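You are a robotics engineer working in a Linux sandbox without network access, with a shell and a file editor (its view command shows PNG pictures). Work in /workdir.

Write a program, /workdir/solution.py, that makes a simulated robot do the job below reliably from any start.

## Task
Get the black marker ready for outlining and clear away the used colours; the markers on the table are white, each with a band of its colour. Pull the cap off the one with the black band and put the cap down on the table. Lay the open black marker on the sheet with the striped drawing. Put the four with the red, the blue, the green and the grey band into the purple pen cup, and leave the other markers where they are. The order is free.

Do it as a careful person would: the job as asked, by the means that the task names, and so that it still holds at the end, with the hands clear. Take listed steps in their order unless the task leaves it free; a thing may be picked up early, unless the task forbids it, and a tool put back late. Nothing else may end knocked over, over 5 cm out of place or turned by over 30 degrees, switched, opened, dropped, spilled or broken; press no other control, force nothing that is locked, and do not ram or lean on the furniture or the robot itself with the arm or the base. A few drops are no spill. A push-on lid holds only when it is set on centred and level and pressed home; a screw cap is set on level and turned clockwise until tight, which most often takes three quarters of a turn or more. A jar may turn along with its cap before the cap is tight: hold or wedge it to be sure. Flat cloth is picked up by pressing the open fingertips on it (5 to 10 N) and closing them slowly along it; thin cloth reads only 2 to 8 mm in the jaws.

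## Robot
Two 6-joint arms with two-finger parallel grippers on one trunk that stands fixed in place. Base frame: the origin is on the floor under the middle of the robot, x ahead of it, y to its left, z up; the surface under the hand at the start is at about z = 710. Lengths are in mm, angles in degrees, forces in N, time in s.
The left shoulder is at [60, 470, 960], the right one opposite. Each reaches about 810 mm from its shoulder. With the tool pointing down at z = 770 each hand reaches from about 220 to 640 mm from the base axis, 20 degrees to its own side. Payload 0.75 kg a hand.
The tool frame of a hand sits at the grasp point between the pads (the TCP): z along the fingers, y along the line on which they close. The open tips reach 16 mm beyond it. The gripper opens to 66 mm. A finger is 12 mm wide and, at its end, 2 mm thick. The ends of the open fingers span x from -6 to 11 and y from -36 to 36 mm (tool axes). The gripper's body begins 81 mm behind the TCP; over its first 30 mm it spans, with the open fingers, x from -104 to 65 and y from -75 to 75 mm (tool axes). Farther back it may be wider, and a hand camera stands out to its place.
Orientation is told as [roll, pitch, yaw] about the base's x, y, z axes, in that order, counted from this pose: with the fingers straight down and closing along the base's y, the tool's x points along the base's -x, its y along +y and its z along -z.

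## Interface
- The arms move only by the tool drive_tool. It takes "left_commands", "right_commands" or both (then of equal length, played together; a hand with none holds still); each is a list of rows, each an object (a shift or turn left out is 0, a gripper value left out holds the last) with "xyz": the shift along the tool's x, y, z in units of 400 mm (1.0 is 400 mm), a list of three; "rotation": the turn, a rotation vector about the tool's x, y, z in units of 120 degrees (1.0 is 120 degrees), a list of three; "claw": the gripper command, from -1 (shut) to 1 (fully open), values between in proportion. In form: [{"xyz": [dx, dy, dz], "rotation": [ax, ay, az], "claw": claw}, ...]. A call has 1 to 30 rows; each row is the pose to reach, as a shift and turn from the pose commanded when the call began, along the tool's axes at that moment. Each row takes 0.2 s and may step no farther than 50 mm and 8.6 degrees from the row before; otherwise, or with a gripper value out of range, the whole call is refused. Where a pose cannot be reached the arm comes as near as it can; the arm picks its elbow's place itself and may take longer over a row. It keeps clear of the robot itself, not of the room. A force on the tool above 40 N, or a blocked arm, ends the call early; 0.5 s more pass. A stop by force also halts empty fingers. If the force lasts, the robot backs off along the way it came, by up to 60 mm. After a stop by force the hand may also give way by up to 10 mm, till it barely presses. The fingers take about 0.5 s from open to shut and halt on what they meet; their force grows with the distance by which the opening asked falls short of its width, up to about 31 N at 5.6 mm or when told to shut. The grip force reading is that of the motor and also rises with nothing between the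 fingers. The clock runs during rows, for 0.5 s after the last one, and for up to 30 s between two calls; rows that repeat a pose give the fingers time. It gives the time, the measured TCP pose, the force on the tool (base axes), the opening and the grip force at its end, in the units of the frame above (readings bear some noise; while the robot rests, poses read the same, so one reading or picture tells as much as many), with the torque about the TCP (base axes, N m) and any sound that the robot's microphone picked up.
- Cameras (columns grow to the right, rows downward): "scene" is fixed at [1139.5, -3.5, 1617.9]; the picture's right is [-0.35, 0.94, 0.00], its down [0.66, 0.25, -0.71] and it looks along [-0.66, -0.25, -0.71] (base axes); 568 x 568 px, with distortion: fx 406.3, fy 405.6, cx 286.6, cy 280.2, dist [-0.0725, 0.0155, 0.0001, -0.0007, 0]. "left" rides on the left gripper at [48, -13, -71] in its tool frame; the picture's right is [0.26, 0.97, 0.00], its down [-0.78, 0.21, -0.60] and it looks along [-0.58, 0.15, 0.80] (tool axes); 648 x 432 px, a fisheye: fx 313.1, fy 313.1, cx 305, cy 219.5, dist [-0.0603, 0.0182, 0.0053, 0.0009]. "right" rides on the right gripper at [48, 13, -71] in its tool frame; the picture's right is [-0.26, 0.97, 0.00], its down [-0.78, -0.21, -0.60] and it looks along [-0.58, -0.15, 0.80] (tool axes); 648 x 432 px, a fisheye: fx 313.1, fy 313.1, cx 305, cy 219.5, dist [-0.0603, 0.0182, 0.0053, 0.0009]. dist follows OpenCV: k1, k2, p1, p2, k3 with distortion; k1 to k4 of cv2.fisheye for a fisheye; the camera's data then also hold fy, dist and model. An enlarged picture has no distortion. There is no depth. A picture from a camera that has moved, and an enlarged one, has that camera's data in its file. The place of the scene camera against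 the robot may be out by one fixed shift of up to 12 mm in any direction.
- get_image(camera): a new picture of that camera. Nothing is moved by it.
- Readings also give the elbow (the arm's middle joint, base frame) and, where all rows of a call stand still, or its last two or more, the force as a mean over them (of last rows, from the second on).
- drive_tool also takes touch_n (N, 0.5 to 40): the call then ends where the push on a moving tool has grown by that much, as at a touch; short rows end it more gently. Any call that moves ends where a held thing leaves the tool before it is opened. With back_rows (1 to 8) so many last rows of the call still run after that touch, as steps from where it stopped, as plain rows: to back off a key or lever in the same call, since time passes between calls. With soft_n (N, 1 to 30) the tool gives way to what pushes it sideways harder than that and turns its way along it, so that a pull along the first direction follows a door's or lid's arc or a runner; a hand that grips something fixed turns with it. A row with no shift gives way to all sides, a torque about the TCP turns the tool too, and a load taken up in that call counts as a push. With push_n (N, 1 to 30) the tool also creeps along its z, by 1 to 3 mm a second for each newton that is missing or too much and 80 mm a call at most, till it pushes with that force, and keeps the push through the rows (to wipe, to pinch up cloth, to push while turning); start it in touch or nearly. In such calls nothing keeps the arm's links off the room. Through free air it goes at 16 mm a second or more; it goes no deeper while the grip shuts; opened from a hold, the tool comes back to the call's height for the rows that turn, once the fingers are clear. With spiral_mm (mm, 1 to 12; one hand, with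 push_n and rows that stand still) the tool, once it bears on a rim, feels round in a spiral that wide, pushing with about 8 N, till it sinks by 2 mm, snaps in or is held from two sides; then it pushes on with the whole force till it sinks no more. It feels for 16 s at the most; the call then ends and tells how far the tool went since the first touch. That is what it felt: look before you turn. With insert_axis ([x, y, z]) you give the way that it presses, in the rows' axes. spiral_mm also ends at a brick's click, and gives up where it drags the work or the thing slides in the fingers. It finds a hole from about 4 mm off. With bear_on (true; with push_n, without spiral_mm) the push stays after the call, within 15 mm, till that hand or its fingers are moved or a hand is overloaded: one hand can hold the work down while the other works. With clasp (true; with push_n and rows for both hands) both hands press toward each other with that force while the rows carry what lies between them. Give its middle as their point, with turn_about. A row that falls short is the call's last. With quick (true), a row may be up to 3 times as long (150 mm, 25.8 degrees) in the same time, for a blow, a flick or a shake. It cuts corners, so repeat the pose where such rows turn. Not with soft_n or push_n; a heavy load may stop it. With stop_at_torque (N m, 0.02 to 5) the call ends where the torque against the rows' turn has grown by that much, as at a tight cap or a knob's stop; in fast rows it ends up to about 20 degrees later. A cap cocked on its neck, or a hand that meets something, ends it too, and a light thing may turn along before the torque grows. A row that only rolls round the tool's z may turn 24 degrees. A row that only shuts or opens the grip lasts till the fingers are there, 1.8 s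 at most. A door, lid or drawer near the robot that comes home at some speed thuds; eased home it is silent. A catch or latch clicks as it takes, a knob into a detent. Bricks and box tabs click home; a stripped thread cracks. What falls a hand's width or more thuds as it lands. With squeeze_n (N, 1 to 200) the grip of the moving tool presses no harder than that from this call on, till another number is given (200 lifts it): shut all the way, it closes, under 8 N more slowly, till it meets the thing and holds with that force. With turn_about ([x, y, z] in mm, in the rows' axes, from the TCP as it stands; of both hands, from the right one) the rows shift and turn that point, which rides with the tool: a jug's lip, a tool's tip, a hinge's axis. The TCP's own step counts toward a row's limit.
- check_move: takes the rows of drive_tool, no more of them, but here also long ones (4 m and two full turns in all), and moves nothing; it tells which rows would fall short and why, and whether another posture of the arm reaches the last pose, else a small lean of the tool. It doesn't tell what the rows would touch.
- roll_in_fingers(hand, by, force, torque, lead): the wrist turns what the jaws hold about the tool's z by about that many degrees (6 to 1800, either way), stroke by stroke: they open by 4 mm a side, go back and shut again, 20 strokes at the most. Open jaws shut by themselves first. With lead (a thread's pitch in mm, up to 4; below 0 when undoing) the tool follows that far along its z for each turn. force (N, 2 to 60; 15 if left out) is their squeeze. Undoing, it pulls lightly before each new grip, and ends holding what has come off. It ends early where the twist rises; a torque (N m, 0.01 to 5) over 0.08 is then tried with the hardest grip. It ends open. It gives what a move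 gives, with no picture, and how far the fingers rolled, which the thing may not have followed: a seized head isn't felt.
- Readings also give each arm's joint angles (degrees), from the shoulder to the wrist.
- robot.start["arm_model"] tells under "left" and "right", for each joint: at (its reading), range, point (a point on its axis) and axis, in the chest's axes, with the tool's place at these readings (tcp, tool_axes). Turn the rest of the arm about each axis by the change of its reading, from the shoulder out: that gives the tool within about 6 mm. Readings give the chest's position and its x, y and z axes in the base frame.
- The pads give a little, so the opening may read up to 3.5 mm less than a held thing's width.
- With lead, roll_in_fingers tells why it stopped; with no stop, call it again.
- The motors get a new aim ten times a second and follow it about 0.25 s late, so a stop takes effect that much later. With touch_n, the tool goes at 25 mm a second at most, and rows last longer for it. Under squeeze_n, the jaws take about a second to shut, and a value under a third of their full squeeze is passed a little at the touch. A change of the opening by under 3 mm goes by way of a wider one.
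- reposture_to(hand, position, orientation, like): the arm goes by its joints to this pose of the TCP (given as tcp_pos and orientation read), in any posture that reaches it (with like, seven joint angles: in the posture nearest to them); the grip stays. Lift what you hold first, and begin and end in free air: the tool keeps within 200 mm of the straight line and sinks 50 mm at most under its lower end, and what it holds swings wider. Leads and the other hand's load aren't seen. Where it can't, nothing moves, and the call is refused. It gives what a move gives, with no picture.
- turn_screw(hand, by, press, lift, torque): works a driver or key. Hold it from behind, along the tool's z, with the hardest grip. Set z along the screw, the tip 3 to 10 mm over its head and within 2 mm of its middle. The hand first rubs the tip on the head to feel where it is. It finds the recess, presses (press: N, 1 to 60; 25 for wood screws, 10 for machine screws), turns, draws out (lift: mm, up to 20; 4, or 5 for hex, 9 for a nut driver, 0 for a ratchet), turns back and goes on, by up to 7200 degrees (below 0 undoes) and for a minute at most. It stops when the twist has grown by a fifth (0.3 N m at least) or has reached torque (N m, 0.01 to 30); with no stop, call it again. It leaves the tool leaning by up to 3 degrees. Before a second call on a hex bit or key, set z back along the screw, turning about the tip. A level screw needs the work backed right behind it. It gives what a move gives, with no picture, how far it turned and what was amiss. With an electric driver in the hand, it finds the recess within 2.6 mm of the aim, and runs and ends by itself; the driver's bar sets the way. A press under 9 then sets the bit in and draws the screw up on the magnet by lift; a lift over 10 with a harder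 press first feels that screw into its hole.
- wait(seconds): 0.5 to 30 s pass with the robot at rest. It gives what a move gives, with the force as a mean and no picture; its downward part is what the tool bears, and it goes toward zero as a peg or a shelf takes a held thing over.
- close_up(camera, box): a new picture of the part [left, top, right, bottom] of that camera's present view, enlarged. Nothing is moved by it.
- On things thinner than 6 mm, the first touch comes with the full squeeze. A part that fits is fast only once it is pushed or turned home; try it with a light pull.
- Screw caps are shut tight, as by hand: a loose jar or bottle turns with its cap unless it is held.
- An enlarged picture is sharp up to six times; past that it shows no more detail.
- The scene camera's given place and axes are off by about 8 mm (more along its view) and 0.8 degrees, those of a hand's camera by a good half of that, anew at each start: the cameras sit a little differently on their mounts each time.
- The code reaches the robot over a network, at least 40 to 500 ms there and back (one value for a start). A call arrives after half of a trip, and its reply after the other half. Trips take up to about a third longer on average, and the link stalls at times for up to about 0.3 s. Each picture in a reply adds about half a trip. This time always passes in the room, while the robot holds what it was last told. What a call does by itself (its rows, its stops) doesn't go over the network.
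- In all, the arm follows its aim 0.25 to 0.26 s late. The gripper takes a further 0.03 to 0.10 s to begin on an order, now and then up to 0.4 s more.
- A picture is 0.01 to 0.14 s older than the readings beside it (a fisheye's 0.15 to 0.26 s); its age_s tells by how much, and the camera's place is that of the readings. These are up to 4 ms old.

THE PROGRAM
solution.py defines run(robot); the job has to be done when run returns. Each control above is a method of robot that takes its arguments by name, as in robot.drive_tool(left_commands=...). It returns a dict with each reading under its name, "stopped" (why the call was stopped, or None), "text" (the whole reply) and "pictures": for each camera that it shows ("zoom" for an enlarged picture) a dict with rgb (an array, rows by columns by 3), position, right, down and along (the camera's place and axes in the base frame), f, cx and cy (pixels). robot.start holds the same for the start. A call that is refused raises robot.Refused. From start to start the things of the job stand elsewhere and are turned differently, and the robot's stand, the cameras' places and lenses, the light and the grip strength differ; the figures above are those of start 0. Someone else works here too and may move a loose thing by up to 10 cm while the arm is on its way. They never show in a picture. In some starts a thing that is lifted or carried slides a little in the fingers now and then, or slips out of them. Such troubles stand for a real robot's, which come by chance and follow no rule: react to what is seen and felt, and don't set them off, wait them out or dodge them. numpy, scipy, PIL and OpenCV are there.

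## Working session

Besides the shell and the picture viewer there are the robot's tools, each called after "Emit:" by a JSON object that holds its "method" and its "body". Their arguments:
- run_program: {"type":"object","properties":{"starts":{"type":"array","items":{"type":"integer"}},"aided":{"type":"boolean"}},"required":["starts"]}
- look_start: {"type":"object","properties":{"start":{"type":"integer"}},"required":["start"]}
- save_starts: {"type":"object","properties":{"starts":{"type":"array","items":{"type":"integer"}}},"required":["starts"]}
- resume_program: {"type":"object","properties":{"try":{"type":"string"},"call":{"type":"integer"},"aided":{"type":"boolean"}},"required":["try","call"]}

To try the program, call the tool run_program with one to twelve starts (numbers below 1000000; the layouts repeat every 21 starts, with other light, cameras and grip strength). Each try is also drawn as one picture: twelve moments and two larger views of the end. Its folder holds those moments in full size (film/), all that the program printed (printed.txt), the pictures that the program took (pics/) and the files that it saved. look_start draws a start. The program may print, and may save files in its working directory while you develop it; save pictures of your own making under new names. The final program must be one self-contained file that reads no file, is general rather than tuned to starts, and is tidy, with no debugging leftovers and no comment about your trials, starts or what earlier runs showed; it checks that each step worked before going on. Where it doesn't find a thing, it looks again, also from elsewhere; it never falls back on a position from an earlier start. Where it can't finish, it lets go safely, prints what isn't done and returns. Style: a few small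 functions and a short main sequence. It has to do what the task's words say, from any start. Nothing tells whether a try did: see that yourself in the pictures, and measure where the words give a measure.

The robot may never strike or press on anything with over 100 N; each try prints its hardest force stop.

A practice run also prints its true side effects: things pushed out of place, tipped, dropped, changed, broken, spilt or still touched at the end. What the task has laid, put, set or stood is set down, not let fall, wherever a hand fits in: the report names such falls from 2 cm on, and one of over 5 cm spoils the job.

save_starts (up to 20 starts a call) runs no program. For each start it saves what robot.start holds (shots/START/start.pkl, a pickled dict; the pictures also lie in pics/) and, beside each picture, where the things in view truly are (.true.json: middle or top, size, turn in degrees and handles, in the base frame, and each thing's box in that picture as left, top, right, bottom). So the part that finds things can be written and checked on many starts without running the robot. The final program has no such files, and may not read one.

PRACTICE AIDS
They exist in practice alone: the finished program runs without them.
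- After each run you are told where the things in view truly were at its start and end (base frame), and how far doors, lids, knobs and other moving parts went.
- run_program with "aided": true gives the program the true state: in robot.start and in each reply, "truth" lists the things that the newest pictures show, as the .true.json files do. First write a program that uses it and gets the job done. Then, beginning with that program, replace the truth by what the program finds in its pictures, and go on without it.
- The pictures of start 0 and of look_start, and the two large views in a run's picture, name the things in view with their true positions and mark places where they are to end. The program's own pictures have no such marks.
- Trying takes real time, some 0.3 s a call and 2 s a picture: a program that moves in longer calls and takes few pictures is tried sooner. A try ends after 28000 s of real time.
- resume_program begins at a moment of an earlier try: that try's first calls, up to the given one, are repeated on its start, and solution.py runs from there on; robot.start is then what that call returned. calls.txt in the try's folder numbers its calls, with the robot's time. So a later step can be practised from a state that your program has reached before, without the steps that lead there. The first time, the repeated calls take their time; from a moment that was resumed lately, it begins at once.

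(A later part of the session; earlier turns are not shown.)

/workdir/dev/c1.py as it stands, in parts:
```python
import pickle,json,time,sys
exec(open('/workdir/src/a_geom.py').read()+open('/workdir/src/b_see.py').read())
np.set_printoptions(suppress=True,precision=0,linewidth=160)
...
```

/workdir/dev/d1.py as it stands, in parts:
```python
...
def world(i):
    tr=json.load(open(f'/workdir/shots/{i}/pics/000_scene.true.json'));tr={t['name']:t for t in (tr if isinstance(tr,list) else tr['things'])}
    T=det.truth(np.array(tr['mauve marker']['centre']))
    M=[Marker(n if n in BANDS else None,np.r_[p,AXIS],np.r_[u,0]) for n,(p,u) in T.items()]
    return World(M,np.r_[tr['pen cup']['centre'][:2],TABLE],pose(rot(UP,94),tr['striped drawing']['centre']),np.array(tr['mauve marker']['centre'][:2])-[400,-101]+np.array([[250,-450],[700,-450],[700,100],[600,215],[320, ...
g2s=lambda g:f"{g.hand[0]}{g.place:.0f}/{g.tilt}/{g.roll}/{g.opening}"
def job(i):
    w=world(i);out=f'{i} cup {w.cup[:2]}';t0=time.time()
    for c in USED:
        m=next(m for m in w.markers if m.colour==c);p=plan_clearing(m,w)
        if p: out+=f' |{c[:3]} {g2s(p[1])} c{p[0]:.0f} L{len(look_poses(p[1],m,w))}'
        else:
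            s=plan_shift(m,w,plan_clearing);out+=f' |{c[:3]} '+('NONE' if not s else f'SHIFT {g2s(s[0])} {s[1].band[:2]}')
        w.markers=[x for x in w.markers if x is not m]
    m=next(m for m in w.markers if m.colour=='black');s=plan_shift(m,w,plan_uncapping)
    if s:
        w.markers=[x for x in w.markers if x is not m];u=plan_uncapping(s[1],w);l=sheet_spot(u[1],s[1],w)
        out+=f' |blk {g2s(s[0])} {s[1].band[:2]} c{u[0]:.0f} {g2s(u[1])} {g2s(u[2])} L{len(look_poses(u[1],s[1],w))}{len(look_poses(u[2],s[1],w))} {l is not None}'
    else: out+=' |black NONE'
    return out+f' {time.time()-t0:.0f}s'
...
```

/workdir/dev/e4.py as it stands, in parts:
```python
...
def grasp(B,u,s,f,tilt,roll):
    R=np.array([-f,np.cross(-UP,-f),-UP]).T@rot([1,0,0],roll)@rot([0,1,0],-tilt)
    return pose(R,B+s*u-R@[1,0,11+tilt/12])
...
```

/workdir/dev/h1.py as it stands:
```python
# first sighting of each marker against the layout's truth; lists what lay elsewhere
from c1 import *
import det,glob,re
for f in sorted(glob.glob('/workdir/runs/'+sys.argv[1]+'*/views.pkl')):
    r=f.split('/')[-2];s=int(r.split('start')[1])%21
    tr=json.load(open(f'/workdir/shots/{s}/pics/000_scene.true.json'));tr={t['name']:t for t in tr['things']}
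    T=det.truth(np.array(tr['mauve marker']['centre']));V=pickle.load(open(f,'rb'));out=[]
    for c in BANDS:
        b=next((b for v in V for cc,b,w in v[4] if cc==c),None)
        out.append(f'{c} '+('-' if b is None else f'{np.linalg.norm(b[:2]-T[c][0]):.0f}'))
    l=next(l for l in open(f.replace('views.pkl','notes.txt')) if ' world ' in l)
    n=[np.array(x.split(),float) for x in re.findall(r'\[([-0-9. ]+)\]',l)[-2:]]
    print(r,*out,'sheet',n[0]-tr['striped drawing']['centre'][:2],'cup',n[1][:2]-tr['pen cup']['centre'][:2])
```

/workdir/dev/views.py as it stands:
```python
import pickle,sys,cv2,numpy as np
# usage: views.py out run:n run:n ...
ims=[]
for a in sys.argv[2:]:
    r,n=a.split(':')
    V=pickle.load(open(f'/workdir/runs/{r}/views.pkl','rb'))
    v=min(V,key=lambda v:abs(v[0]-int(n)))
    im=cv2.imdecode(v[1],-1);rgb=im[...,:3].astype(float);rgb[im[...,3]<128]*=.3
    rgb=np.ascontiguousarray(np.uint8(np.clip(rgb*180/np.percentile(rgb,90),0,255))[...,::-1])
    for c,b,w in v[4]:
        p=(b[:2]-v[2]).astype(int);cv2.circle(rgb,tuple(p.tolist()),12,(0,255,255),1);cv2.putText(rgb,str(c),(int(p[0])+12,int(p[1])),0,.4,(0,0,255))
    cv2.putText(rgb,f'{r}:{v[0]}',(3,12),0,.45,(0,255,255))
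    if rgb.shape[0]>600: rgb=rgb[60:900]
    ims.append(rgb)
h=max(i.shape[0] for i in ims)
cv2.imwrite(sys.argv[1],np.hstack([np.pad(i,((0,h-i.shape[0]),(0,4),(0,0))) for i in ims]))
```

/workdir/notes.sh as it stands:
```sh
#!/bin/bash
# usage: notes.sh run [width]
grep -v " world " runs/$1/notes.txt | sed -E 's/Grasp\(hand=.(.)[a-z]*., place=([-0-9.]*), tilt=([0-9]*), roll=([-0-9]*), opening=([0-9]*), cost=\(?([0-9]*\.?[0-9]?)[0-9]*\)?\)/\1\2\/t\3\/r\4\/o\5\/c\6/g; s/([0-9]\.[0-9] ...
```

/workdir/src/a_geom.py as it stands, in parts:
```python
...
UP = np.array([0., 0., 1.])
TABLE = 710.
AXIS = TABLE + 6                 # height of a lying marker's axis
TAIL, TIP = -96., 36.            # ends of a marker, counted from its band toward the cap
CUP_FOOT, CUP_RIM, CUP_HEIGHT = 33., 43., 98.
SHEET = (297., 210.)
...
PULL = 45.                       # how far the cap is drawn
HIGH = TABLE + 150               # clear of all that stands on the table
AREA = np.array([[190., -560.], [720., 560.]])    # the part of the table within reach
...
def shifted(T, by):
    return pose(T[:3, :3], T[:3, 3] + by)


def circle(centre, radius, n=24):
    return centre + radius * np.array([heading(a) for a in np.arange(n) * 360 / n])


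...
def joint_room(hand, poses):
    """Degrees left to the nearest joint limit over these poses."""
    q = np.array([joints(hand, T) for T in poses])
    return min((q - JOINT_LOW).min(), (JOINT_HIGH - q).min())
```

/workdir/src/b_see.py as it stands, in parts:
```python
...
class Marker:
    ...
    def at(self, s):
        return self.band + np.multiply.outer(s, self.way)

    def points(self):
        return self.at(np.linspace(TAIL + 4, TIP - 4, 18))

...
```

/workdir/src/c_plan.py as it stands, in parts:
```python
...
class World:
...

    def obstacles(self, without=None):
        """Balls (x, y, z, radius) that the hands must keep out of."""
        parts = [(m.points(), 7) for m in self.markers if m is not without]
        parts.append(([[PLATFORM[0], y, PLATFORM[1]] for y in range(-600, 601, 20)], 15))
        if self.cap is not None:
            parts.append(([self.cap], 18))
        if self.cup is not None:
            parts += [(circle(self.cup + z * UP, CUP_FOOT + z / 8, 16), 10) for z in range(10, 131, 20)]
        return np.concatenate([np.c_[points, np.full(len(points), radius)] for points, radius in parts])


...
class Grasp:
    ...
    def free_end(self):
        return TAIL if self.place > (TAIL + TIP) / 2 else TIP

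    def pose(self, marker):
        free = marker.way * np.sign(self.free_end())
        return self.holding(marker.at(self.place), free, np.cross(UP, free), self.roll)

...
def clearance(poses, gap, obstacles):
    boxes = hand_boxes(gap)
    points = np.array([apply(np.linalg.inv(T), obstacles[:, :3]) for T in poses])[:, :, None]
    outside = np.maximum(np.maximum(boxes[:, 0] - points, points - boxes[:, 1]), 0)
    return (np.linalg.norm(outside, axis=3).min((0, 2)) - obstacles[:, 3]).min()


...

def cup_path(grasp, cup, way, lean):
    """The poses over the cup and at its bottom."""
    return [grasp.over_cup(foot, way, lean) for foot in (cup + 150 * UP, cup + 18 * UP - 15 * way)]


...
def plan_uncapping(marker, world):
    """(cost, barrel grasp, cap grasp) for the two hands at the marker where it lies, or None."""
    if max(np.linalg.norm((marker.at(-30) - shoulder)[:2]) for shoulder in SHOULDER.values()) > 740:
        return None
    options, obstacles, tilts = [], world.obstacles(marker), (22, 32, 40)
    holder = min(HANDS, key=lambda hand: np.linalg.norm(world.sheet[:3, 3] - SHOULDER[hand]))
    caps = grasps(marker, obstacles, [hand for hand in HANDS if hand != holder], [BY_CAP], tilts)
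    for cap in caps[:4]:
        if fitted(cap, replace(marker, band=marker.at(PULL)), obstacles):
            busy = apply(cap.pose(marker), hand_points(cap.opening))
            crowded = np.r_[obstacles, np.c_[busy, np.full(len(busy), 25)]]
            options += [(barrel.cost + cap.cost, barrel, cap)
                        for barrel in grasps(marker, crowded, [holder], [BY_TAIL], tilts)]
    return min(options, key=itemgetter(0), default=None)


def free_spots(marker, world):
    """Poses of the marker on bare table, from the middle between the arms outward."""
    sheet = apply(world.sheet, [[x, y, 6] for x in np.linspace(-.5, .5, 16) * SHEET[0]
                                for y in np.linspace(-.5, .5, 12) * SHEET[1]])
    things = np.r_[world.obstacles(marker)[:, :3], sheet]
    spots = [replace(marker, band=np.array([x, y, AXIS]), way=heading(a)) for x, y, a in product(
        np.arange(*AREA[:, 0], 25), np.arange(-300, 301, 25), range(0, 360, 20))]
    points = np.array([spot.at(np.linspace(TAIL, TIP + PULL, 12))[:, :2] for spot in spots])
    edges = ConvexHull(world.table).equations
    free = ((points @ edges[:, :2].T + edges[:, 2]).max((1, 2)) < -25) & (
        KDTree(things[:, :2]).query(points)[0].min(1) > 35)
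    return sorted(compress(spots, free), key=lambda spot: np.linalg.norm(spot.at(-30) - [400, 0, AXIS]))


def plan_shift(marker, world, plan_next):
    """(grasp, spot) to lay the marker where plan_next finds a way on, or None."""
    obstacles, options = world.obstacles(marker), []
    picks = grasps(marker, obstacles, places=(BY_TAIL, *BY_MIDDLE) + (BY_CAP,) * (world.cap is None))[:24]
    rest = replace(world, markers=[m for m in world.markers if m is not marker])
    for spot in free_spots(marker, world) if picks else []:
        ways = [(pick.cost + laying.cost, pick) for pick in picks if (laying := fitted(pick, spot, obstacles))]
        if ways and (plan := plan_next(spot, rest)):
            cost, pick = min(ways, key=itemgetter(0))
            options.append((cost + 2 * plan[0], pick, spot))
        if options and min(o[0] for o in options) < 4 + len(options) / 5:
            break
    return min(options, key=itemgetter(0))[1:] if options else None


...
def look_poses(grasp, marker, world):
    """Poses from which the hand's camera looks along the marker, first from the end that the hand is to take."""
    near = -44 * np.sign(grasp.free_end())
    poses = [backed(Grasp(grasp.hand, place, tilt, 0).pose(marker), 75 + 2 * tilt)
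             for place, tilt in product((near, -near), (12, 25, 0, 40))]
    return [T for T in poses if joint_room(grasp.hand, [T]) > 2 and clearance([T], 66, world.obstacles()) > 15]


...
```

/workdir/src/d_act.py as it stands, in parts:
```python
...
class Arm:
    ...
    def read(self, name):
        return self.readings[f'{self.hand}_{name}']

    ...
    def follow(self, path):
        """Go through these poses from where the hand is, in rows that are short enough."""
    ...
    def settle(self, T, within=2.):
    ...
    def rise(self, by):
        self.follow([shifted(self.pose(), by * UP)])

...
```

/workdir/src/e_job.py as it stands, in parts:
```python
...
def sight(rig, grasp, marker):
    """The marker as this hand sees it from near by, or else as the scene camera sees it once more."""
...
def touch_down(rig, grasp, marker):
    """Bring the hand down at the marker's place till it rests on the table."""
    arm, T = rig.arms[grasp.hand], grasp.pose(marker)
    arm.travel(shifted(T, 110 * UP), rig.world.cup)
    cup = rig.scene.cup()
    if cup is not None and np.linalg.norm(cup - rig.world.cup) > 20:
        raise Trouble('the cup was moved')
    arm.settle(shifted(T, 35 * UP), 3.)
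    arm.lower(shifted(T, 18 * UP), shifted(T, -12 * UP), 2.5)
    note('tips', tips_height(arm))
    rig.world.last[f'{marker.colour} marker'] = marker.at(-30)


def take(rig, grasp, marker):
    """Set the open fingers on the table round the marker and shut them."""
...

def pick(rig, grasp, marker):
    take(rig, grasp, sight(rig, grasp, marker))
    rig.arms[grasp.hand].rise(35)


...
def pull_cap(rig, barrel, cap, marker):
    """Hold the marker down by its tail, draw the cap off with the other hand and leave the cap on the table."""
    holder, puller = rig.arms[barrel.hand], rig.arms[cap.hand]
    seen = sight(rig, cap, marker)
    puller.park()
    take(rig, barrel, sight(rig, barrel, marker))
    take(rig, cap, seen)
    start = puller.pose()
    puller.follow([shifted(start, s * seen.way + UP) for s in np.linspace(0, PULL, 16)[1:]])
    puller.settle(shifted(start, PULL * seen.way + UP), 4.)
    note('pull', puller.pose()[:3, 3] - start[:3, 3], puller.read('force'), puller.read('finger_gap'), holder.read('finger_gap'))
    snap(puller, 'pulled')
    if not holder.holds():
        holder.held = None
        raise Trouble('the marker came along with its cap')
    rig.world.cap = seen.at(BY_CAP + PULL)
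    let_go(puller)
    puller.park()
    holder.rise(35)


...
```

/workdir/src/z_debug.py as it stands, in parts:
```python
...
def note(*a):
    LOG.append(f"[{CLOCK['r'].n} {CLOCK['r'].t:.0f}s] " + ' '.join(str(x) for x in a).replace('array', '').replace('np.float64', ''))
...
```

```bash
cd /workdir/dev; sed -i "s/'sheet',n\[0\]-/'sheet',n[0][:2]-/" h1.py; python3 h1.py 01
```

```text
Traceback (most recent call last):
  File "/workdir/dev/h1.py", line 13, in <module>
    print(r,*out,'sheet',n[0][:2]-tr['striped drawing']['centre'][:2],'cup',n[1][:2]-tr['pen cup']['centre'][:2])
                                                                            ~^^^
IndexError: list index out of range
```

```bash
cd /workdir/dev; grep -m1 " world " ../runs/010_start2/notes.txt | cut -c1-500; python3 h1.py 011;  python3 h1.py 012
```

```text
[122 199s] world [('black', ([ 571.9, -197.1])), ('green', ([351.9, 220.1])), ('red', ([376.8, -47.9])), ('blue', ([ 558.6, -112.8])), (None, ([ 499.6, -134.4])), (None, ([ 458.5, -129.1])), ('grey', ([565.7, -60.4])), (None, ([ 481.1, -116.1]))] [347.9  49.9 710. ]
011_start1 black 9 blue 10 red 7 green 5 grey 9 sheet [-4.  3.] cup [-2. -1.]
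011_start10 black 7 blue 6 red 5 green 4 grey 6 sheet [ 8. 10.] cup [4. 4.]
011_start19 black 3 blue 4 red 3 green 6 grey 6 sheet [4. 2.] cup [ 1. -1.]
011_start3 black 9 blue 8 red 8 green 7 grey 8 sheet [12.  5.] cup [11. -1.]
012_start0 black 4 blue 2 red 2 green 2 grey 2 sheet [8. 9.] cup [2. 0.]
012_start19 black 3 blue 4 red 4 green 7 grey 6 sheet [4. 6.] cup [ 3. -0.]
012_start2 black 8 blue 7 red 4 green 7 grey 7 sheet [10.  9.] cup [5. 4.]
012_start4 black 10 blue 8 red 10 green 7 grey 8 sheet [16.  5.] cup [ 8. -0.]
```

```bash
cd /workdir; python3 - <<'EOF'
def sub(f,a,b,n=1):
    s=open(f).read(); assert s.count(a)==n,(f,a,s.count(a)); open(f,'w').write(s.replace(a,b))
B,C,D,E='src/b_see.py','src/c_plan.py','src/d_act.py','src/e_job.py'
sub(C,'''    def obstacles(self, without=None):
        """Balls (x, y, z, radius) that the hands must keep out of."""
        parts = [(m.points(), 7) for m in self.markers if m is not without]
''','''    def inset(self, points):
        """How far inside the known table each of these points lies."""
        edges = ConvexHull(self.table).equations
        return -(points[..., :2] @ edges[:, :2].T + edges[:, 2]).max(-1)

    def obstacles(self, without=None):
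        """Balls (x, y, z, radius) that the hands must keep out of."""
        parts = [(m.points(), 7) for m in self.markers if without is None or m.colour != without.colour]
''')
sub(C,'''    edges = ConvexHull(world.table).equations
    free = ((points @ edges[:, :2].T + edges[:, 2]).max((1, 2)) < -25) & (
        KDTree(things[:, :2]).query(points)[0].min(1) > 35)
''','''    free = (world.inset(points).min(1) > 25) & (KDTree(things[:, :2]).query(points)[0].min(1) > 35)
''')
sub(C,'''    rest = replace(world, markers=[m for m in world.markers if m is not marker])
''','')
sub(C,'''plan_next(spot, rest)):
            cost, pick = min(ways, key=itemgetter(0))
            options.append((cost + 2 * plan[0], pick, spot))
''','''plan_next(spot, world)):
            cost, pick = min(ways, key=itemgetter(0))
            options.append((cost + 2 * plan[0] + max(0, INLAND - world.inset(spot.at(MIDDLE))) / 20, pick, spot))
''')
sub(C,'''def cup_path(''','''def way_inland(grasp, marker, world, height):
    """The level shift at this height that takes the held marker away from the table's edge."""
    obstacles, shifts = world.obstacles(marker), np.r_[circle(0, 50), circle(0, 100)]
    gains = (np.minimum(world.inset(marker.at(MIDDLE) + shifts), INLAND) - world.inset(marker.at(MIDDLE))
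             - np.linalg.norm(shifts, axis=1) / 5)
    for i in np.argsort(-gains)[:np.sum(gains > 0)]:
        steps = np.linspace(0, shifts[i], 6)[1:] + height * UP
        path, swept = [shifted(grasp.pose(marker), s) for s in steps], np.vstack(marker.points() + steps[:, None])
        if (joint_room(grasp.hand, path) > 2 and clearance(path, 14, obstacles) > 10
                and (KDTree(swept).query(obstacles[:, :3])[0] - obstacles[:, 3]).min() > 15):
            return shifts[i]
    return np.zeros(3)


def cup_path(''')
sub('src/a_geom.py','''TAIL, TIP = -96., 36.            # ends of a marker, counted from its band toward the cap
''','''TAIL, MIDDLE, TIP = -96., -30., 36.    # places on a marker, counted from its band toward the cap
''')
sub('src/a_geom.py','''HIGH = TABLE + 150 ''','''INLAND = 100.                    # what falls this far from the table's edge stays on the table
HIGH = TABLE + 150 ''')
for f in (C,E):
    s=open(f).read().replace('.at(-30)','.at(MIDDLE)').replace('(TAIL + TIP) / 2','MIDDLE');open(f,'w').write(s)
sub(E,'''def pick(rig, grasp, marker):
    take(rig, grasp, sight(rig, grasp, marker))
    rig.arms[grasp.hand].rise(35)
''','''def lift(rig, arm):
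    """Lift the held marker a little, and bring it away from the table's edge before it goes higher."""
    top = shifted(arm.pose(), 30 * UP)
    arm.settle(top, 6.)
    note('inland', way_inland(*arm.held, rig.world, 30), rig.world.inset(arm.held[1].at(MIDDLE)))
    arm.follow([shifted(top, way_inland(*arm.held, rig.world, 30))])


def pick(rig, grasp, marker):
    take(rig, grasp, sight(rig, grasp, marker))
    lift(rig, rig.arms[grasp.hand])
''')
sub(E,"    holder.rise(35)\n","    lift(rig, holder)\n")
sub(E,"shifted(T, 110 * UP)","shifted(T, 65 * UP)")
s=open('dev/d1.py').read()
s=s.replace("if p: out+=f' |{c[:3]} {g2s(p[1])} c{p[0]:.0f} L{len(look_poses(p[1],m,w))}'","if p: out+=f' |{c[:3]} {g2s(p[1])} c{p[0]:.0f} L{len(look_poses(p[1],m,w))}'+(f' in{w.inset(m.at(MIDDLE)):.0f}>{w.inset(m.at(MIDDLE)+way_inland(p[1],m,w,30)):.0f}' if c in('red','green') else '')")
s=s.replace("[[250,-450],[700,-450],[700,100],[600,215],[320,215],[250,150]]","[[248,-450],[700,-450],[700,100],[600,226],[340,226],[305,248],[270,195],[248,130],[237,-79]]")
open('dev/d1.py','w').write(s)
EOF
./build.sh; cd dev; python3 d1.py
```

```text
0 cup [418. 108.] |blu r21/22/0/36 c3 L4 |gre r21/22/0/36 c1 L4 |red r21/12/0/36 c2 L4 in60>104 |gre l21/32/0/36 c1 L4 in36>83 |blk r-76/22/0/36 [315. 100.] c2 r-76/22/0/36 l21/40/0/36 L22 True 2s
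1 cup [402. 154.] |blu r21/22/0/36 c6 L4 |gre r21/22/12/36 c5 L3 |red l21/12/0/36 c2 L3 in60>60 |gre l21/22/0/36 c1 L4 in36>76 |blk r-76/22/0/36 [315. 175.] c5 r-76/22/0/36 l21/40/0/26 L23 True 12s
2 cup [343.  47.] |blu r21/32/0/36 c3 L3 |gre r21/32/12/36 c3 L2 |red r-76/22/0/36 c1 L1 in60>104 |gre l21/22/0/36 c1 L5 in36>126 |blk r-76/32/0/36 [490. 100.] c2 r-76/40/0/36 l21/22/0/36 L24 True 3s
3 cup [411. 197.] |blu l21/32/0/36 c4 L3 |gre SHIFT l-40/22/0/36 [540. -25.] |red l21/12/0/36 c1 L3 in60>104 |gre l21/22/0/36 c1 L4 in36>83 |blk r-76/22/0/36 [290.  50.] c4 r-76/22/0/36 l21/40/0/36 L46 True 5s
4 cup [392. 176.] |blu l21/32/0/36 c4 L3 |gre l-76/22/12/36 c4 L2 |red SHIFT r-40/22/0/36 [315. 100.] |gre l21/22/0/36 c1 L5 in36>66 |blk r-76/22/0/36 [290. 200.] c3 r-76/32/0/36 l21/40/0/36 L14 True 9s
5 cup [441. 123.] |blu r21/22/0/36 c5 L4 |gre r21/22/12/36 c5 L2 |red r-76/22/0/36 c2 L4 in60>110 |gre l21/22/0/36 c0 L4 in36>66 |blk r-76/22/0/36 [340. -50.] c2 r-76/40/0/36 l21/22/0/36 L54 True 11s
6 cup [394. 103.] |blu r21/22/0/36 c2 L4 |gre r21/22/0/36 c1 L4 |red r21/12/0/36 c2 L3 in60>104 |gre l21/32/0/36 c1 L4 in36>66 |blk r-40/22/0/36 [315. -50.] c3 r-76/40/0/36 l21/22/0/36 L63 True 3s
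7 cup [400. 180.] |blu l21/32/0/36 c4 L3 |gre l-76/22/12/36 c6 L1 |red l21/12/12/36 c5 L2 in60>60 |gre l21/22/0/36 c1 L5 in36>88 |blk r-76/22/0/36 [290. 200.] c3 r-76/32/0/36 l21/40/0/36 L14 True 6s
8 cup [433. 143.] |blu r21/22/0/36 c6 L4 |gre r21/22/12/36 c5 L3 |red l21/12/0/36 c2 L3 in60>60 |gre l21/22/0/36 c1 L6 in36>111 |blk r-76/32/0/36 [340. 150.] c2 r-76/32/0/36 l21/40/0/36 L23 True 3s
9 cup [398.  94.] |blu r21/22/0/36 c3 L2 |gre r21/22/12/36 c3 L3 |red SHIFT r-40/22/0/36 [315.  25.] |gre l21/22/0/36 c1 L6 in36>83 |blk r-76/22/0/36 [290. 125.] c2 r-76/22/0/36 l21/40/0/36 L14 True 3s
10 cup [430.  98.] |blu r21/22/0/36 c3 L4 |gre r21/22/12/36 c3 L3 |red r21/12/22/26 c12 L2 in60>104 |gre l21/22/0/36 c1 L6 in36>111 |blk r-76/22/0/36 [315. 100.] c2 r-76/22/0/36 l21/40/0/36 L23 True 1s
11 cup [406. 127.] |blu r21/32/0/36 c5 L4 |gre r21/32/12/36 c4 L3 |red r21/12/12/36 c6 L2 in60>96 |gre l21/22/0/36 c1 L5 in36>83 |blk r-76/22/0/36 [290. 150.] c2 r-76/22/0/36 l21/40/0/36 L25 True 4s
12 cup [448. 149.] |blu l21/40/12/36 c7 L2 |gre r21/22/12/36 c7 L3 |red l21/12/0/36 c2 L4 in60>60 |gre l21/22/0/36 c1 L8 in36>111 |blk r-76/22/0/36 [315. 100.] c2 r-76/22/0/36 l21/40/0/36 L36 True 2s
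13 cup [407. 116.] |blu r21/22/0/36 c5 L4 |gre r21/22/12/36 c4 L3 |red r21/12/22/26 c12 L2 in60>104 |gre l21/22/0/36 c1 L5 in36>83 |blk r-76/22/0/36 [315. 150.] c2 r-76/22/0/36 l21/40/0/36 L14 True 3s
14 cup [388.  80.] |blu r21/22/0/36 c2 L4 |gre r21/22/0/36 c1 L4 |red r21/12/12/36 c5 L2 in60>96 |gre l21/32/0/36 c1 L4 in36>66 |blk r-76/22/0/36 [490.  75.] c2 r-76/32/0/36 l21/32/0/36 L22 True 2s
15 cup [445. 173.] |blu l21/40/12/36 c7 L2 |gre r21/22/12/36 c7 L3 |red l21/22/-12/36 c2 L4 in60>104 |gre l21/22/0/36 c1 L8 in36>83 |blk r-76/22/0/36 [315.  75.] c3 r-76/22/0/36 l21/40/0/36 L46 True 3s
16 cup [278.  83.] |blu r21/22/0/36 c4 L3 |gre l-76/40/0/36 c2 L2 |red r21/12/12/36 c8 L0 in60>104 |gre l21/32/0/36 c1 L6 in36>111 |blk r-76/22/0/36 [490.   0.] c2 r-76/32/0/36 l21/32/0/36 L33 True 2s
17 cup [416. 118.] |blu r21/12/0/36 c4 L4 |gre r21/32/0/36 c2 L4 |red r21/12/0/36 c2 L4 in60>110 |gre l21/32/0/36 c1 L4 in36>83 |blk r-76/22/0/36 [290. -50.] c2 r-76/40/0/36 l21/22/0/36 L64 True 3s
18 cup [432. 113.] |blu r21/32/0/36 c5 L4 |gre r21/32/12/36 c4 L3 |red r21/12/12/36 c5 L2 in60>96 |gre l21/22/0/36 c1 L6 in36>111 |blk r-76/22/0/36 [315. 100.] c2 r-76/22/0/36 l21/40/0/36 L23 True 1s
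19 cup [305.  87.] |blu r21/22/0/36 c4 L3 |gre l-76/40/0/36 c2 L2 |red SHIFT l-40/22/0/36 [465.  25.] |gre l21/32/0/36 c2 L6 in36>126 |blk r-76/22/0/36 [490.   0.] c2 r-76/32/0/36 l21/32/0/36 L33 True 2s
20 cup [423. 125.] |blu r21/22/0/36 c5 L4 |gre r21/22/12/36 c4 L3 |red l21/12/0/36 c4 L2 in60>60 |gre l21/22/0/36 c1 L5 in36>111 |blk r-76/22/0/36 [315. 150.] c2 r-76/22/0/36 l21/40/0/36 L14 True 3s
```

Emit:
{"method": "run_program", "body": {"starts": [26,28,30,33,34,37]}}

```text
start 26: the program ran to its end; ended at 942 s after 689 calls; force stops 0; side effects: none; picture: runs/013_start26/film.png
truly, at the start (base frame, mm): black marker middle [567.0, -237.0, 716.0], turned -88.0 degrees; white table top [490.0, -355.0, 710.0], turned -90.0 degrees; striped drawing middle [402.0, -327.0, 711.0], its own corners [[290.0, -184.0, 710.0], [305.0, -479.0, 719.0], [513.0, -467.0, 726.0], [488.0, -181.0, 730.0]], 100% lying open; red marker middle [346.0, -61.0, 716.0], turned -177.0 degrees; pen cup middle [441.0, 123.0, 759.0], turned 122.0 degrees; grey marker middle [568.0, -34.0, 716.0], turned 79.0 degrees; cornflower blue marker middle [590.0, -130.0, 716.0], turned -26.0 degrees; emerald green marker middle [358.0, 184.0, 716.0], turned -44.0 degrees; red marker cap middle [398.0, -45.0, 716.0], turned -154.0 degrees; mauve marker cap middle [463.0, -155.0, 716.0], turned 87.0 degrees; mauve marker middle [450.0, -101.0, 716.0], turned 86.0 degrees; peach marker cap middle [486.0, -142.0, 716.0], turned 103.0 degrees; peach marker middle [475.0, -89.0, 716.0], turned 101.0 degrees; emerald green marker cap middle [356.0, 238.0, 716.0], turned -22.0 degrees; rose pink marker cap middle [503.0, -161.0, 716.0], turned 101.0 degrees; rose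 pink marker middle [492.0, -107.0, 716.0], turned 103.0 degrees
truly, at the end (base frame, mm): black marker middle [567.0, -237.0, 716.0], turned -88.0 degrees; white table top [490.0, -355.0, 710.0], turned -90.0 degrees; striped drawing middle [402.0, -327.0, 711.0], its own corners [[290.0, -184.0, 710.0], [305.0, -479.0, 719.0], [513.0, -467.0, 726.0], [488.0, -181.0, 730.0]], 100% lying open; red marker middle [463.0, 132.0, 777.0], turned 114.0 degrees; pen cup middle [447.0, 129.0, 759.0], turned 121.0 degrees; grey marker middle [467.0, 119.0, 773.0], turned -51.0 degrees; cornflower blue marker middle [448.0, 146.0, 772.0], turned -145.0 degrees; emerald green marker middle [449.0, 127.0, 773.0], turned -167.0 degrees; cornflower blue marker cap middle [474.0, 156.0, 819.0], turned -145.0 degrees; emerald green marker cap middle [472.0, 131.0, 822.0], turned -167.0 degrees; grey marker cap middle [486.0, 134.0, 822.0], turned -51.0 degrees
truly, parts that move: table drawer slides from 0 (shut) to 300 (open) mm: 0 at the start, 0 to 0 on the way, 0 at the end
[158] the right hand did not get to its place
[590] the black marker lies out of reach
[601] the black marker lies out of reach
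[612] the black marker lies out of reach
[623] the black marker lies out of reach
[634] the black marker lies out of reach
[645] the black marker lies out of reach
[656] the black marker lies out of reach
[667] the black marker lies out of reach
[678] the black marker lies out of reach
[689] the black marker lies out of reach
[689] Not done: uncap the black marker and lay it on the sheet

start 28: the program ran to its end; ended at 823 s after 673 calls; force stops 0; side effects: none; picture: runs/013_start28/film.png
truly, at the start (base frame, mm): black marker middle [517.0, -137.0, 716.0], turned -88.0 degrees; white table top [440.0, -255.0, 710.0], turned -90.0 degrees; striped drawing middle [352.0, -227.0, 711.0], its own corners [[240.0, -84.0, 710.0], [255.0, -379.0, 719.0], [463.0, -367.0, 726.0], [438.0, -81.0, 730.0]], 100% lying open; red marker middle [296.0, 39.0, 716.0], turned -177.0 degrees; pen cup middle [400.0, 180.0, 759.0], turned -94.0 degrees; grey marker middle [518.0, 66.0, 716.0], turned 79.0 degrees; cornflower blue marker middle [540.0, -30.0, 716.0], turned -26.0 degrees; emerald green marker middle [308.0, 284.0, 716.0], turned -44.0 degrees; mauve marker cap middle [413.0, -55.0, 716.0], turned 87.0 degrees; peach marker cap middle [436.0, -42.0, 716.0], turned 103.0 degrees; rose pink marker cap middle [453.0, -61.0, 716.0], turned 101.0 degrees; mauve marker middle [400.0, -1.0, 716.0], turned 86.0 degrees; rose pink marker middle [442.0, -7.0, 716.0], turned 103.0 degrees; peach marker middle [425.0, 11.0, 716.0], turned 101.0 degrees; red marker cap middle [348.0, 55.0, 716.0], turned -154.0 degrees; cornflower blue marker cap middle [488.0, -12.0, 716.0], turned -16.0 degrees
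truly, at the end (base frame, mm): black marker middle [357.0, -220.0, 716.0], turned 0.0 degrees; white table top [440.0, -255.0, 710.0], turned -90.0 degrees; striped drawing middle [355.0, -226.0, 711.0], its own corners [[242.0, -83.0, 710.0], [258.0, -378.0, 719.0], [465.0, -367.0, 726.0], [441.0, -81.0, 730.0]], 100% lying open; red marker middle [416.0, 190.0, 775.0], turned 148.0 degrees; pen cup middle [400.0, 180.0, 759.0], turned -94.0 degrees; grey marker middle [396.0, 199.0, 772.0], turned 8.0 degrees; cornflower blue marker middle [420.0, 178.0, 775.0], turned -175.0 degrees; emerald green marker middle [407.0, 178.0, 775.0], turned -177.0 degrees; grey marker cap middle [416.0, 216.0, 820.0], turned 8.0 degrees; emerald green marker cap middle [427.0, 179.0, 826.0], turned -177.0 degrees; red marker cap middle [436.0, 193.0, 826.0], turned 148.0 degrees; cornflower blue marker cap middle [440.0, 181.0, 826.0], turned -175.0 degrees
truly, parts that move: table drawer slides from 0 (shut) to 300 (open) mm: 0 at the start, 0 to 0 on the way, 0 at the end

start 30: the program ran to its end; ended at 1035 s after 827 calls; force stops 0; side effects: none; picture: runs/013_start30/film.png
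truly, at the start (base frame, mm): black marker middle [517.0, -187.0, 716.0], turned -88.0 degrees; white table top [440.0, -305.0, 710.0], turned -90.0 degrees; striped drawing middle [352.0, -277.0, 711.0], its own corners [[240.0, -134.0, 710.0], [255.0, -429.0, 719.0], [463.0, -417.0, 726.0], [438.0, -131.0, 730.0]], 100% lying open; red marker middle [296.0, -11.0, 716.0], turned -177.0 degrees; pen cup middle [398.0, 94.0, 759.0], turned 73.0 degrees; grey marker middle [518.0, 16.0, 716.0], turned 79.0 degrees; cornflower blue marker middle [540.0, -80.0, 716.0], turned -26.0 degrees; emerald green marker middle [308.0, 234.0, 716.0], turned -44.0 degrees; mauve marker cap middle [413.0, -105.0, 716.0], turned 87.0 degrees; rose pink marker cap middle [453.0, -111.0, 716.0], turned 101.0 degrees; peach marker cap middle [436.0, -92.0, 716.0], turned 103.0 degrees; mauve marker middle [400.0, -51.0, 716.0], turned 86.0 degrees; rose pink marker middle [442.0, -57.0, 716.0], turned 103.0 degrees; black marker cap middle [522.0, -133.0, 716.0], turned -101.0 degrees; peach marker middle [425.0, -39.0, 716.0], turned 101.0 degrees; cornflower blue marker cap middle [488.0, -62.0, 716.0], turned -16.0 degrees
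truly, at the end (base frame, mm): black marker middle [364.0, -268.0, 718.0], turned -2.0 degrees; white table top [440.0, -305.0, 710.0], turned -90.0 degrees; striped drawing middle [358.0, -277.0, 712.0], its own corners [[249.0, -132.0, 710.0], [258.0, -427.0, 723.0], [466.0, -418.0, 732.0], [447.0, -134.0, 730.0]], 100% lying open; red marker middle [418.0, 103.0, 781.0], turned -154.0 degrees; pen cup middle [407.0, 100.0, 759.0], turned 71.0 degrees; grey marker middle [430.0, 101.0, 776.0], turned -6.0 degrees; cornflower blue marker middle [419.0, 114.0, 774.0], turned -163.0 degrees; emerald green marker middle [405.0, 114.0, 774.0], turned 129.0 degrees; black marker cap middle [300.0, 185.0, 716.0], turned 82.0 degrees; cornflower blue marker cap middle [441.0, 120.0, 824.0], turned -163.0 degrees; grey marker cap middle [445.0, 108.0, 828.0], turned -6.0 degrees
truly, parts that move: table drawer slides from 0 (shut) to 300 (open) mm: 0 at the start, 0 to 0 on the way, 0 at the end

start 33: the program ran to its end; ended at 848 s after 676 calls; force stops 0; side effects: none; picture: runs/013_start33/film.png
truly, at the start (base frame, mm): black marker middle [517.0, -187.0, 716.0], turned -88.0 degrees; white table top [440.0, -305.0, 710.0], turned -90.0 degrees; striped drawing middle [352.0, -277.0, 711.0], its own corners [[240.0, -134.0, 710.0], [255.0, -429.0, 719.0], [463.0, -417.0, 726.0], [438.0, -131.0, 730.0]], 100% lying open; red marker middle [296.0, -11.0, 716.0], turned -177.0 degrees; pen cup middle [448.0, 149.0, 759.0], turned -70.0 degrees; grey marker middle [518.0, 16.0, 716.0], turned 79.0 degrees; cornflower blue marker middle [540.0, -80.0, 716.0], turned -26.0 degrees; emerald green marker middle [308.0, 234.0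, 716.0], turned -44.0 degrees; red marker cap middle [348.0, 5.0, 716.0], turned -154.0 degrees; peach marker middle [425.0, -39.0, 716.0], turned 101.0 degrees; mauve marker middle [400.0, -51.0, 716.0], turned 86.0 degrees; rose pink marker middle [442.0, -57.0, 716.0], turned 103.0 degrees; emerald green marker cap middle [306.0, 288.0, 716.0], turned -22.0 degrees; mauve marker cap middle [413.0, -105.0, 716.0], turned 87.0 degrees; peach marker cap middle [436.0, -92.0, 716.0], turned 103.0 degrees; cornflower blue marker cap middle [488.0, -62.0, 716.0], turned -16.0 degrees
truly, at the end (base frame, mm): black marker middle [361.0, -276.0, 718.0], turned 6.0 degrees; white table top [440.0, -305.0, 710.0], turned -90.0 degrees; striped drawing middle [353.0, -277.0, 712.0], its own corners [[240.0, -135.0, 710.0], [257.0, -430.0, 720.0], [465.0, -416.0, 730.0], [438.0, -132.0, 730.0]], 100% lying open; red marker middle [448.0, 158.0, 771.0], turned -168.0 degrees; pen cup middle [444.0, 148.0, 759.0], turned -70.0 degrees; grey marker middle [420.0, 156.0, 775.0], turned 86.0 degrees; cornflower blue marker middle [463.0, 147.0, 775.0], turned -122.0 degrees; emerald green marker middle [450.0, 141.0, 775.0], turned 175.0 degrees; grey marker cap middle [418.0, 178.0, 825.0], turned 86.0 degrees; black marker cap middle [333.0, 214.0, 716.0], turned -80.0 degrees; emerald green marker cap middle [471.0, 138.0, 825.0], turned 175.0 degrees; red marker cap middle [477.0, 164.0, 817.0], turned -168.0 degrees; cornflower blue marker cap middle [483.0, 149.0, 826.0], turned -122.0 degrees
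truly, parts that move: table drawer slides from 0 (shut) to 300 (open) mm: 0 at the start, 0 to 0 on the way, 0 at the end

start 34: the program ran to its end; ended at 984 s after 667 calls; force stops 0; side effects: none; picture: runs/013_start34/film.png
truly, at the start (base frame, mm): black marker middle [517.0, -187.0, 716.0], turned -88.0 degrees; white table top [440.0, -305.0, 710.0], turned -90.0 degrees; striped drawing middle [352.0, -277.0, 711.0], its own corners [[240.0, -134.0, 710.0], [255.0, -429.0, 719.0], [463.0, -417.0, 726.0], [438.0, -131.0, 730.0]], 100% lying open; red marker middle [296.0, -11.0, 716.0], turned -177.0 degrees; pen cup middle [407.0, 116.0, 759.0], turned 178.0 degrees; grey marker middle [518.0, 16.0, 716.0], turned 79.0 degrees; cornflower blue marker middle [540.0, -80.0, 716.0], turned -26.0 degrees; emerald green marker middle [308.0, 234.0, 716.0], turned -44.0 degrees; mauve marker cap middle [413.0, -105.0, 716.0], turned 87.0 degrees; rose pink marker cap middle [453.0, -111.0, 716.0], turned 101.0 degrees; peach marker cap middle [436.0, -92.0, 716.0], turned 103.0 degrees; mauve marker middle [400.0, -51.0, 716.0], turned 86.0 degrees; rose pink marker middle [442.0, -57.0, 716.0], turned 103.0 degrees; black marker cap middle [522.0, -133.0, 716.0], turned -101.0 degrees; peach marker middle [425.0, -39.0, 716.0], turned 101.0 degrees; cornflower blue marker cap middle [488.0, -62.0, 716.0], turned -16.0 degrees
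truly, at the end (base frame, mm): black marker middle [358.0, -271.0, 716.0], turned -178.0 degrees; white table top [440.0, -305.0, 710.0], turned -90.0 degrees; striped drawing middle [356.0, -277.0, 711.0], its own corners [[241.0, -136.0, 710.0], [262.0, -431.0, 719.0], [469.0, -415.0, 726.0], [439.0, -130.0, 730.0]], 100% lying open; red marker middle [424.0, 114.0, 774.0], turned -164.0 degrees; pen cup middle [408.0, 117.0, 759.0], turned 177.0 degrees; grey marker middle [421.0, 103.0, 772.0], turned 51.0 degrees; cornflower blue marker middle [415.0, 132.0, 772.0], turned -165.0 degrees; emerald green marker middle [413.0, 119.0, 775.0], turned 167.0 degrees; black marker cap middle [301.0, 195.0, 716.0], turned -101.0 degrees; emerald green marker cap middle [434.0, 118.0, 825.0], turned 167.0 degrees; cornflower blue marker cap middle [442.0, 134.0, 819.0], turned -165.0 degrees; red marker cap middle [447.0, 121.0, 823.0], turned -164.0 degrees; grey marker cap middle [446.0, 109.0, 819.0], turned 51.0 degrees
truly, parts that move: table drawer slides from 0 (shut) to 300 (open) mm: 0 at the start, 0 to 0 on the way, 0 at the end

start 37: the program ran to its end; ended at 823 s after 642 calls; force stops 0; side effects: none; picture: runs/013_start37/film.png
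truly, at the start (base frame, mm): black marker middle [517.0, -187.0, 716.0], turned -88.0 degrees; white table top [440.0, -305.0, 710.0], turned -90.0 degrees; striped drawing middle [352.0, -277.0, 711.0], its own corners [[240.0, -134.0, 710.0], [255.0, -429.0, 719.0], [463.0, -417.0, 726.0], [438.0, -131.0, 730.0]], 100% lying open; red marker middle [296.0, -11.0, 716.0], turned -177.0 degrees; pen cup middle [278.0, 83.0, 759.0], turned -21.0 degrees; grey marker middle [518.0, 16.0, 716.0], turned 79.0 degrees; cornflower blue marker middle [540.0, -80.0, 716.0], turned -26.0 degrees; emerald green marker middle [308.0, 234.0, 716.0], turned -44.0 degrees; red marker cap middle [348.0, 5.0, 716.0], turned -154.0 degrees; emerald green marker cap middle [306.0, 288.0, 716.0], turned -22.0 degrees; peach marker middle [425.0, -39.0, 716.0], turned 101.0 degrees; mauve marker middle [400.0, -51.0, 716.0], turned 86.0 degrees; mauve marker cap middle [413.0, -105.0, 716.0], turned 87.0 degrees; rose pink marker cap middle [453.0, -111.0, 716.0], turned 101.0 degrees; peach marker cap middle [436.0, -92.0, 716.0], turned 103.0 degrees; rose pink marker middle [442.0, -57.0, 716.0], turned 103.0 degrees
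truly, at the end (base frame, mm): black marker middle [363.0, -272.0, 716.0], turned -4.0 degrees; white table top [440.0, -305.0, 710.0], turned -90.0 degrees; striped drawing middle [359.0, -278.0, 711.0], its own corners [[242.0, -139.0, 710.0], [267.0, -433.0, 719.0], [474.0, -415.0, 726.0], [440.0, -130.0, 730.0]], 100% lying open; red marker middle [265.0, 91.0, 774.0], turned -127.0 degrees; pen cup middle [282.0, 83.0, 759.0], turned -18.0 degrees; grey marker middle [298.0, 83.0, 775.0], turned -37.0 degrees; cornflower blue marker middle [290.0, 96.0, 772.0], turned -61.0 degrees; emerald green marker middle [280.0, 76.0, 770.0], turned 80.0 degrees; red marker cap middle [261.0, 115.0, 823.0], turned -127.0 degrees; cornflower blue marker cap middle [277.0, 120.0, 819.0], turned -61.0 degrees; emerald green marker cap middle [276.0, 46.0, 815.0], turned 80.0 degrees; grey marker cap middle [281.0, 60.0, 728.0], turned -37.0 degrees
truly, parts that move: table drawer slides from 0 (shut) to 300 (open) mm: 0 at the start, 0 to 0 on the way, 0 at the end
```

```bash
cd /workdir; ./notes.sh 013_start26 210 | head -16;  grep " world " runs/013_start26/notes.txt | tail -1 | cut -c1-400; python3 dev/views.py /tmp/v.png 013_start26:120 013_start26:590 013_start28:2000 013_start37:2000; grep -h -E "inland|shift" runs/013*/notes.txt | grep -v "inland \[0. 0. 0.\]" | cut -c1-75 | sed -E 's/Marker\(colour=//; s/  +/ /g; s/([0-9]\.[0-9])[0-9]+/\1/' | paste -s -d'|'
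```

```text
[105 208s] calibration [ 6.5 5.4 0.7 -0.8 -0.7 0.1 0.5 0.1 -0.1 -1. 0.4 3.1 4.6 -2.4 -6.6 0.2 0.1 0. 0.2 0.1 -0.3 -0.4 -0.3 -0.1 3.5 1.5 4.9 -0.7 0.2 -0. ] 0.43 [99, 101, 48, 54, 46, 45, 64, 75, 100, 132, 138, 
[123 238s] unsettled [-2.3 -1.3 -6.1] 5.0 [ 44.1 49.7 57.3 -11.5 67.8 66.5] [43.9, 50.2, 0.0, 57.9, -11.1, 68.1, 66.6]
[125 240s] sight blue r21.0/t22/r0/o36/c3.0 [('blue', ([0.6, 0.4, 0. ]), (0.0))]
[144 260s] lower [15.2 13.2 13.2 13.2 13.1] [ 6.2 7.3 9.5 12. ] [ 1.8 1.2 13.1] [16.7, 16.8, 4.9]
[144 260s] tips -0.20
[145 262s] grip 11.6 32.1 [0.7 1.1 1. ]
[147 264s] inland [0. 0. 0.] 120.58
[154 276s] cup (2.13, ([0.9, 0.5, 0. ]), 5) [-0. -0. 0.]
[158 281s] unsettled [ 1.3 -0.5 9.1] 2.0 [ 65.4 46.3 53.6 -58. 37.4 -110.4] [65.1, 45.9, 0.0, 53.3, -57.5, 38.1, -110.8]
[158 281s] PRINT the right hand did not get to its place
[170 298s] unsettled [-1. 0.6 -3.7] 3.0 [ 43.3 57.4 56.7 -23.1 57.3 73. ] [43.1, 57.7, 0.0, 57.0, -22.3, 57.3, 72.4]
[181 308s] lower [20.9 17.8 15.2 13.2 13. ] [5.3 4.9 6.9 9.1] [ 0.1 0.3 13. ] [-7.4, -6.9, 5.1]
[181 308s] tips -0.29
[208 350s] sight blue r21.0/t22/r0/o36/c3.0 [('blue', ([0.7, 0.2, 0. ]), (3.18e-15))]
[218 362s] unsettled [-0.7 0. -3.8] 2.0 [ 43.4 59.5 56. -23.5 56.1 73.7] [43.2, 60.0, 0.0, 55.9, -23.2, 56.4, 73.8]
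[231 374s] lower [20.2 17.8 14.9 13.1 13.1] [ 4.3 5.4 7.6 11. ] [ 0.6 0.8 13. ] [-4.1, -3.2, 4.3]
[689 808s] world [('black', ([ 572.3, -202.6])), (None, ([ 460.7, -132.8])), (None, ([ 504.1, -138.1])), (None, ([ 484.7, -120.2]))] [ 412. -318.] [452.7 129.5 710. ]
[430 616s] inland [ 48.3 -12.9 0. ] 49.4|[533 762s] inland [ 25. -43.3 0. ] -28.5|[430 528s] inland [ 25.9 -96.6 0. ] -29.8|[490 570s] shift 'black', band=([540., 25., 716.]), way=([0.|[324 439s] shift 'red', band=([315., 25., 716.]), way=([-0.2|[355 473s] inland [48.3 12.9 0. ] 43.1|[433 575s] inland [ 48.3 -12.9 0. ] 66.8|[493 622s] shift 'green', band=([315., 25., 716.]), way=([-0|[589 754s] inland [25. 43.3 0. ] 68.8|[657 806s] shift 'black', band=([290., 125., 716.]), way=([0.|[791 992s] inland [50. 0. 0.] 42.4|[152 244s] inland [-43.3 -25. 0. ] 45.9|[251 351s] inland [-100. 0. 0.] 24.0|[439 558s] inland [ 50. -86.6 0. ] 17.2|[501 604s] shift 'black', band=([340., 150., 716.]), way=([-0|[641 805s] inland [ 25. -43.3 0. ] 78.1|[348 536s] inland [ 43.3 -25. 0. ] 59.4|[442 660s] inland [ 25.9 -96.6 0. ] 37.9|[500 709s] shift 'black', band=([290., 125., 716.]), way=([0.|[630 931s] inland [50. 0. 0.] 46.0|[328 436s] inland [ 48.3 -12.9 0. ] 60.3|[424 545s] inland [ 70.7 -70.7 0. ] 18.2|[484 593s] shift 'black', band=([490., 0., 716.]), way=([-0
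```

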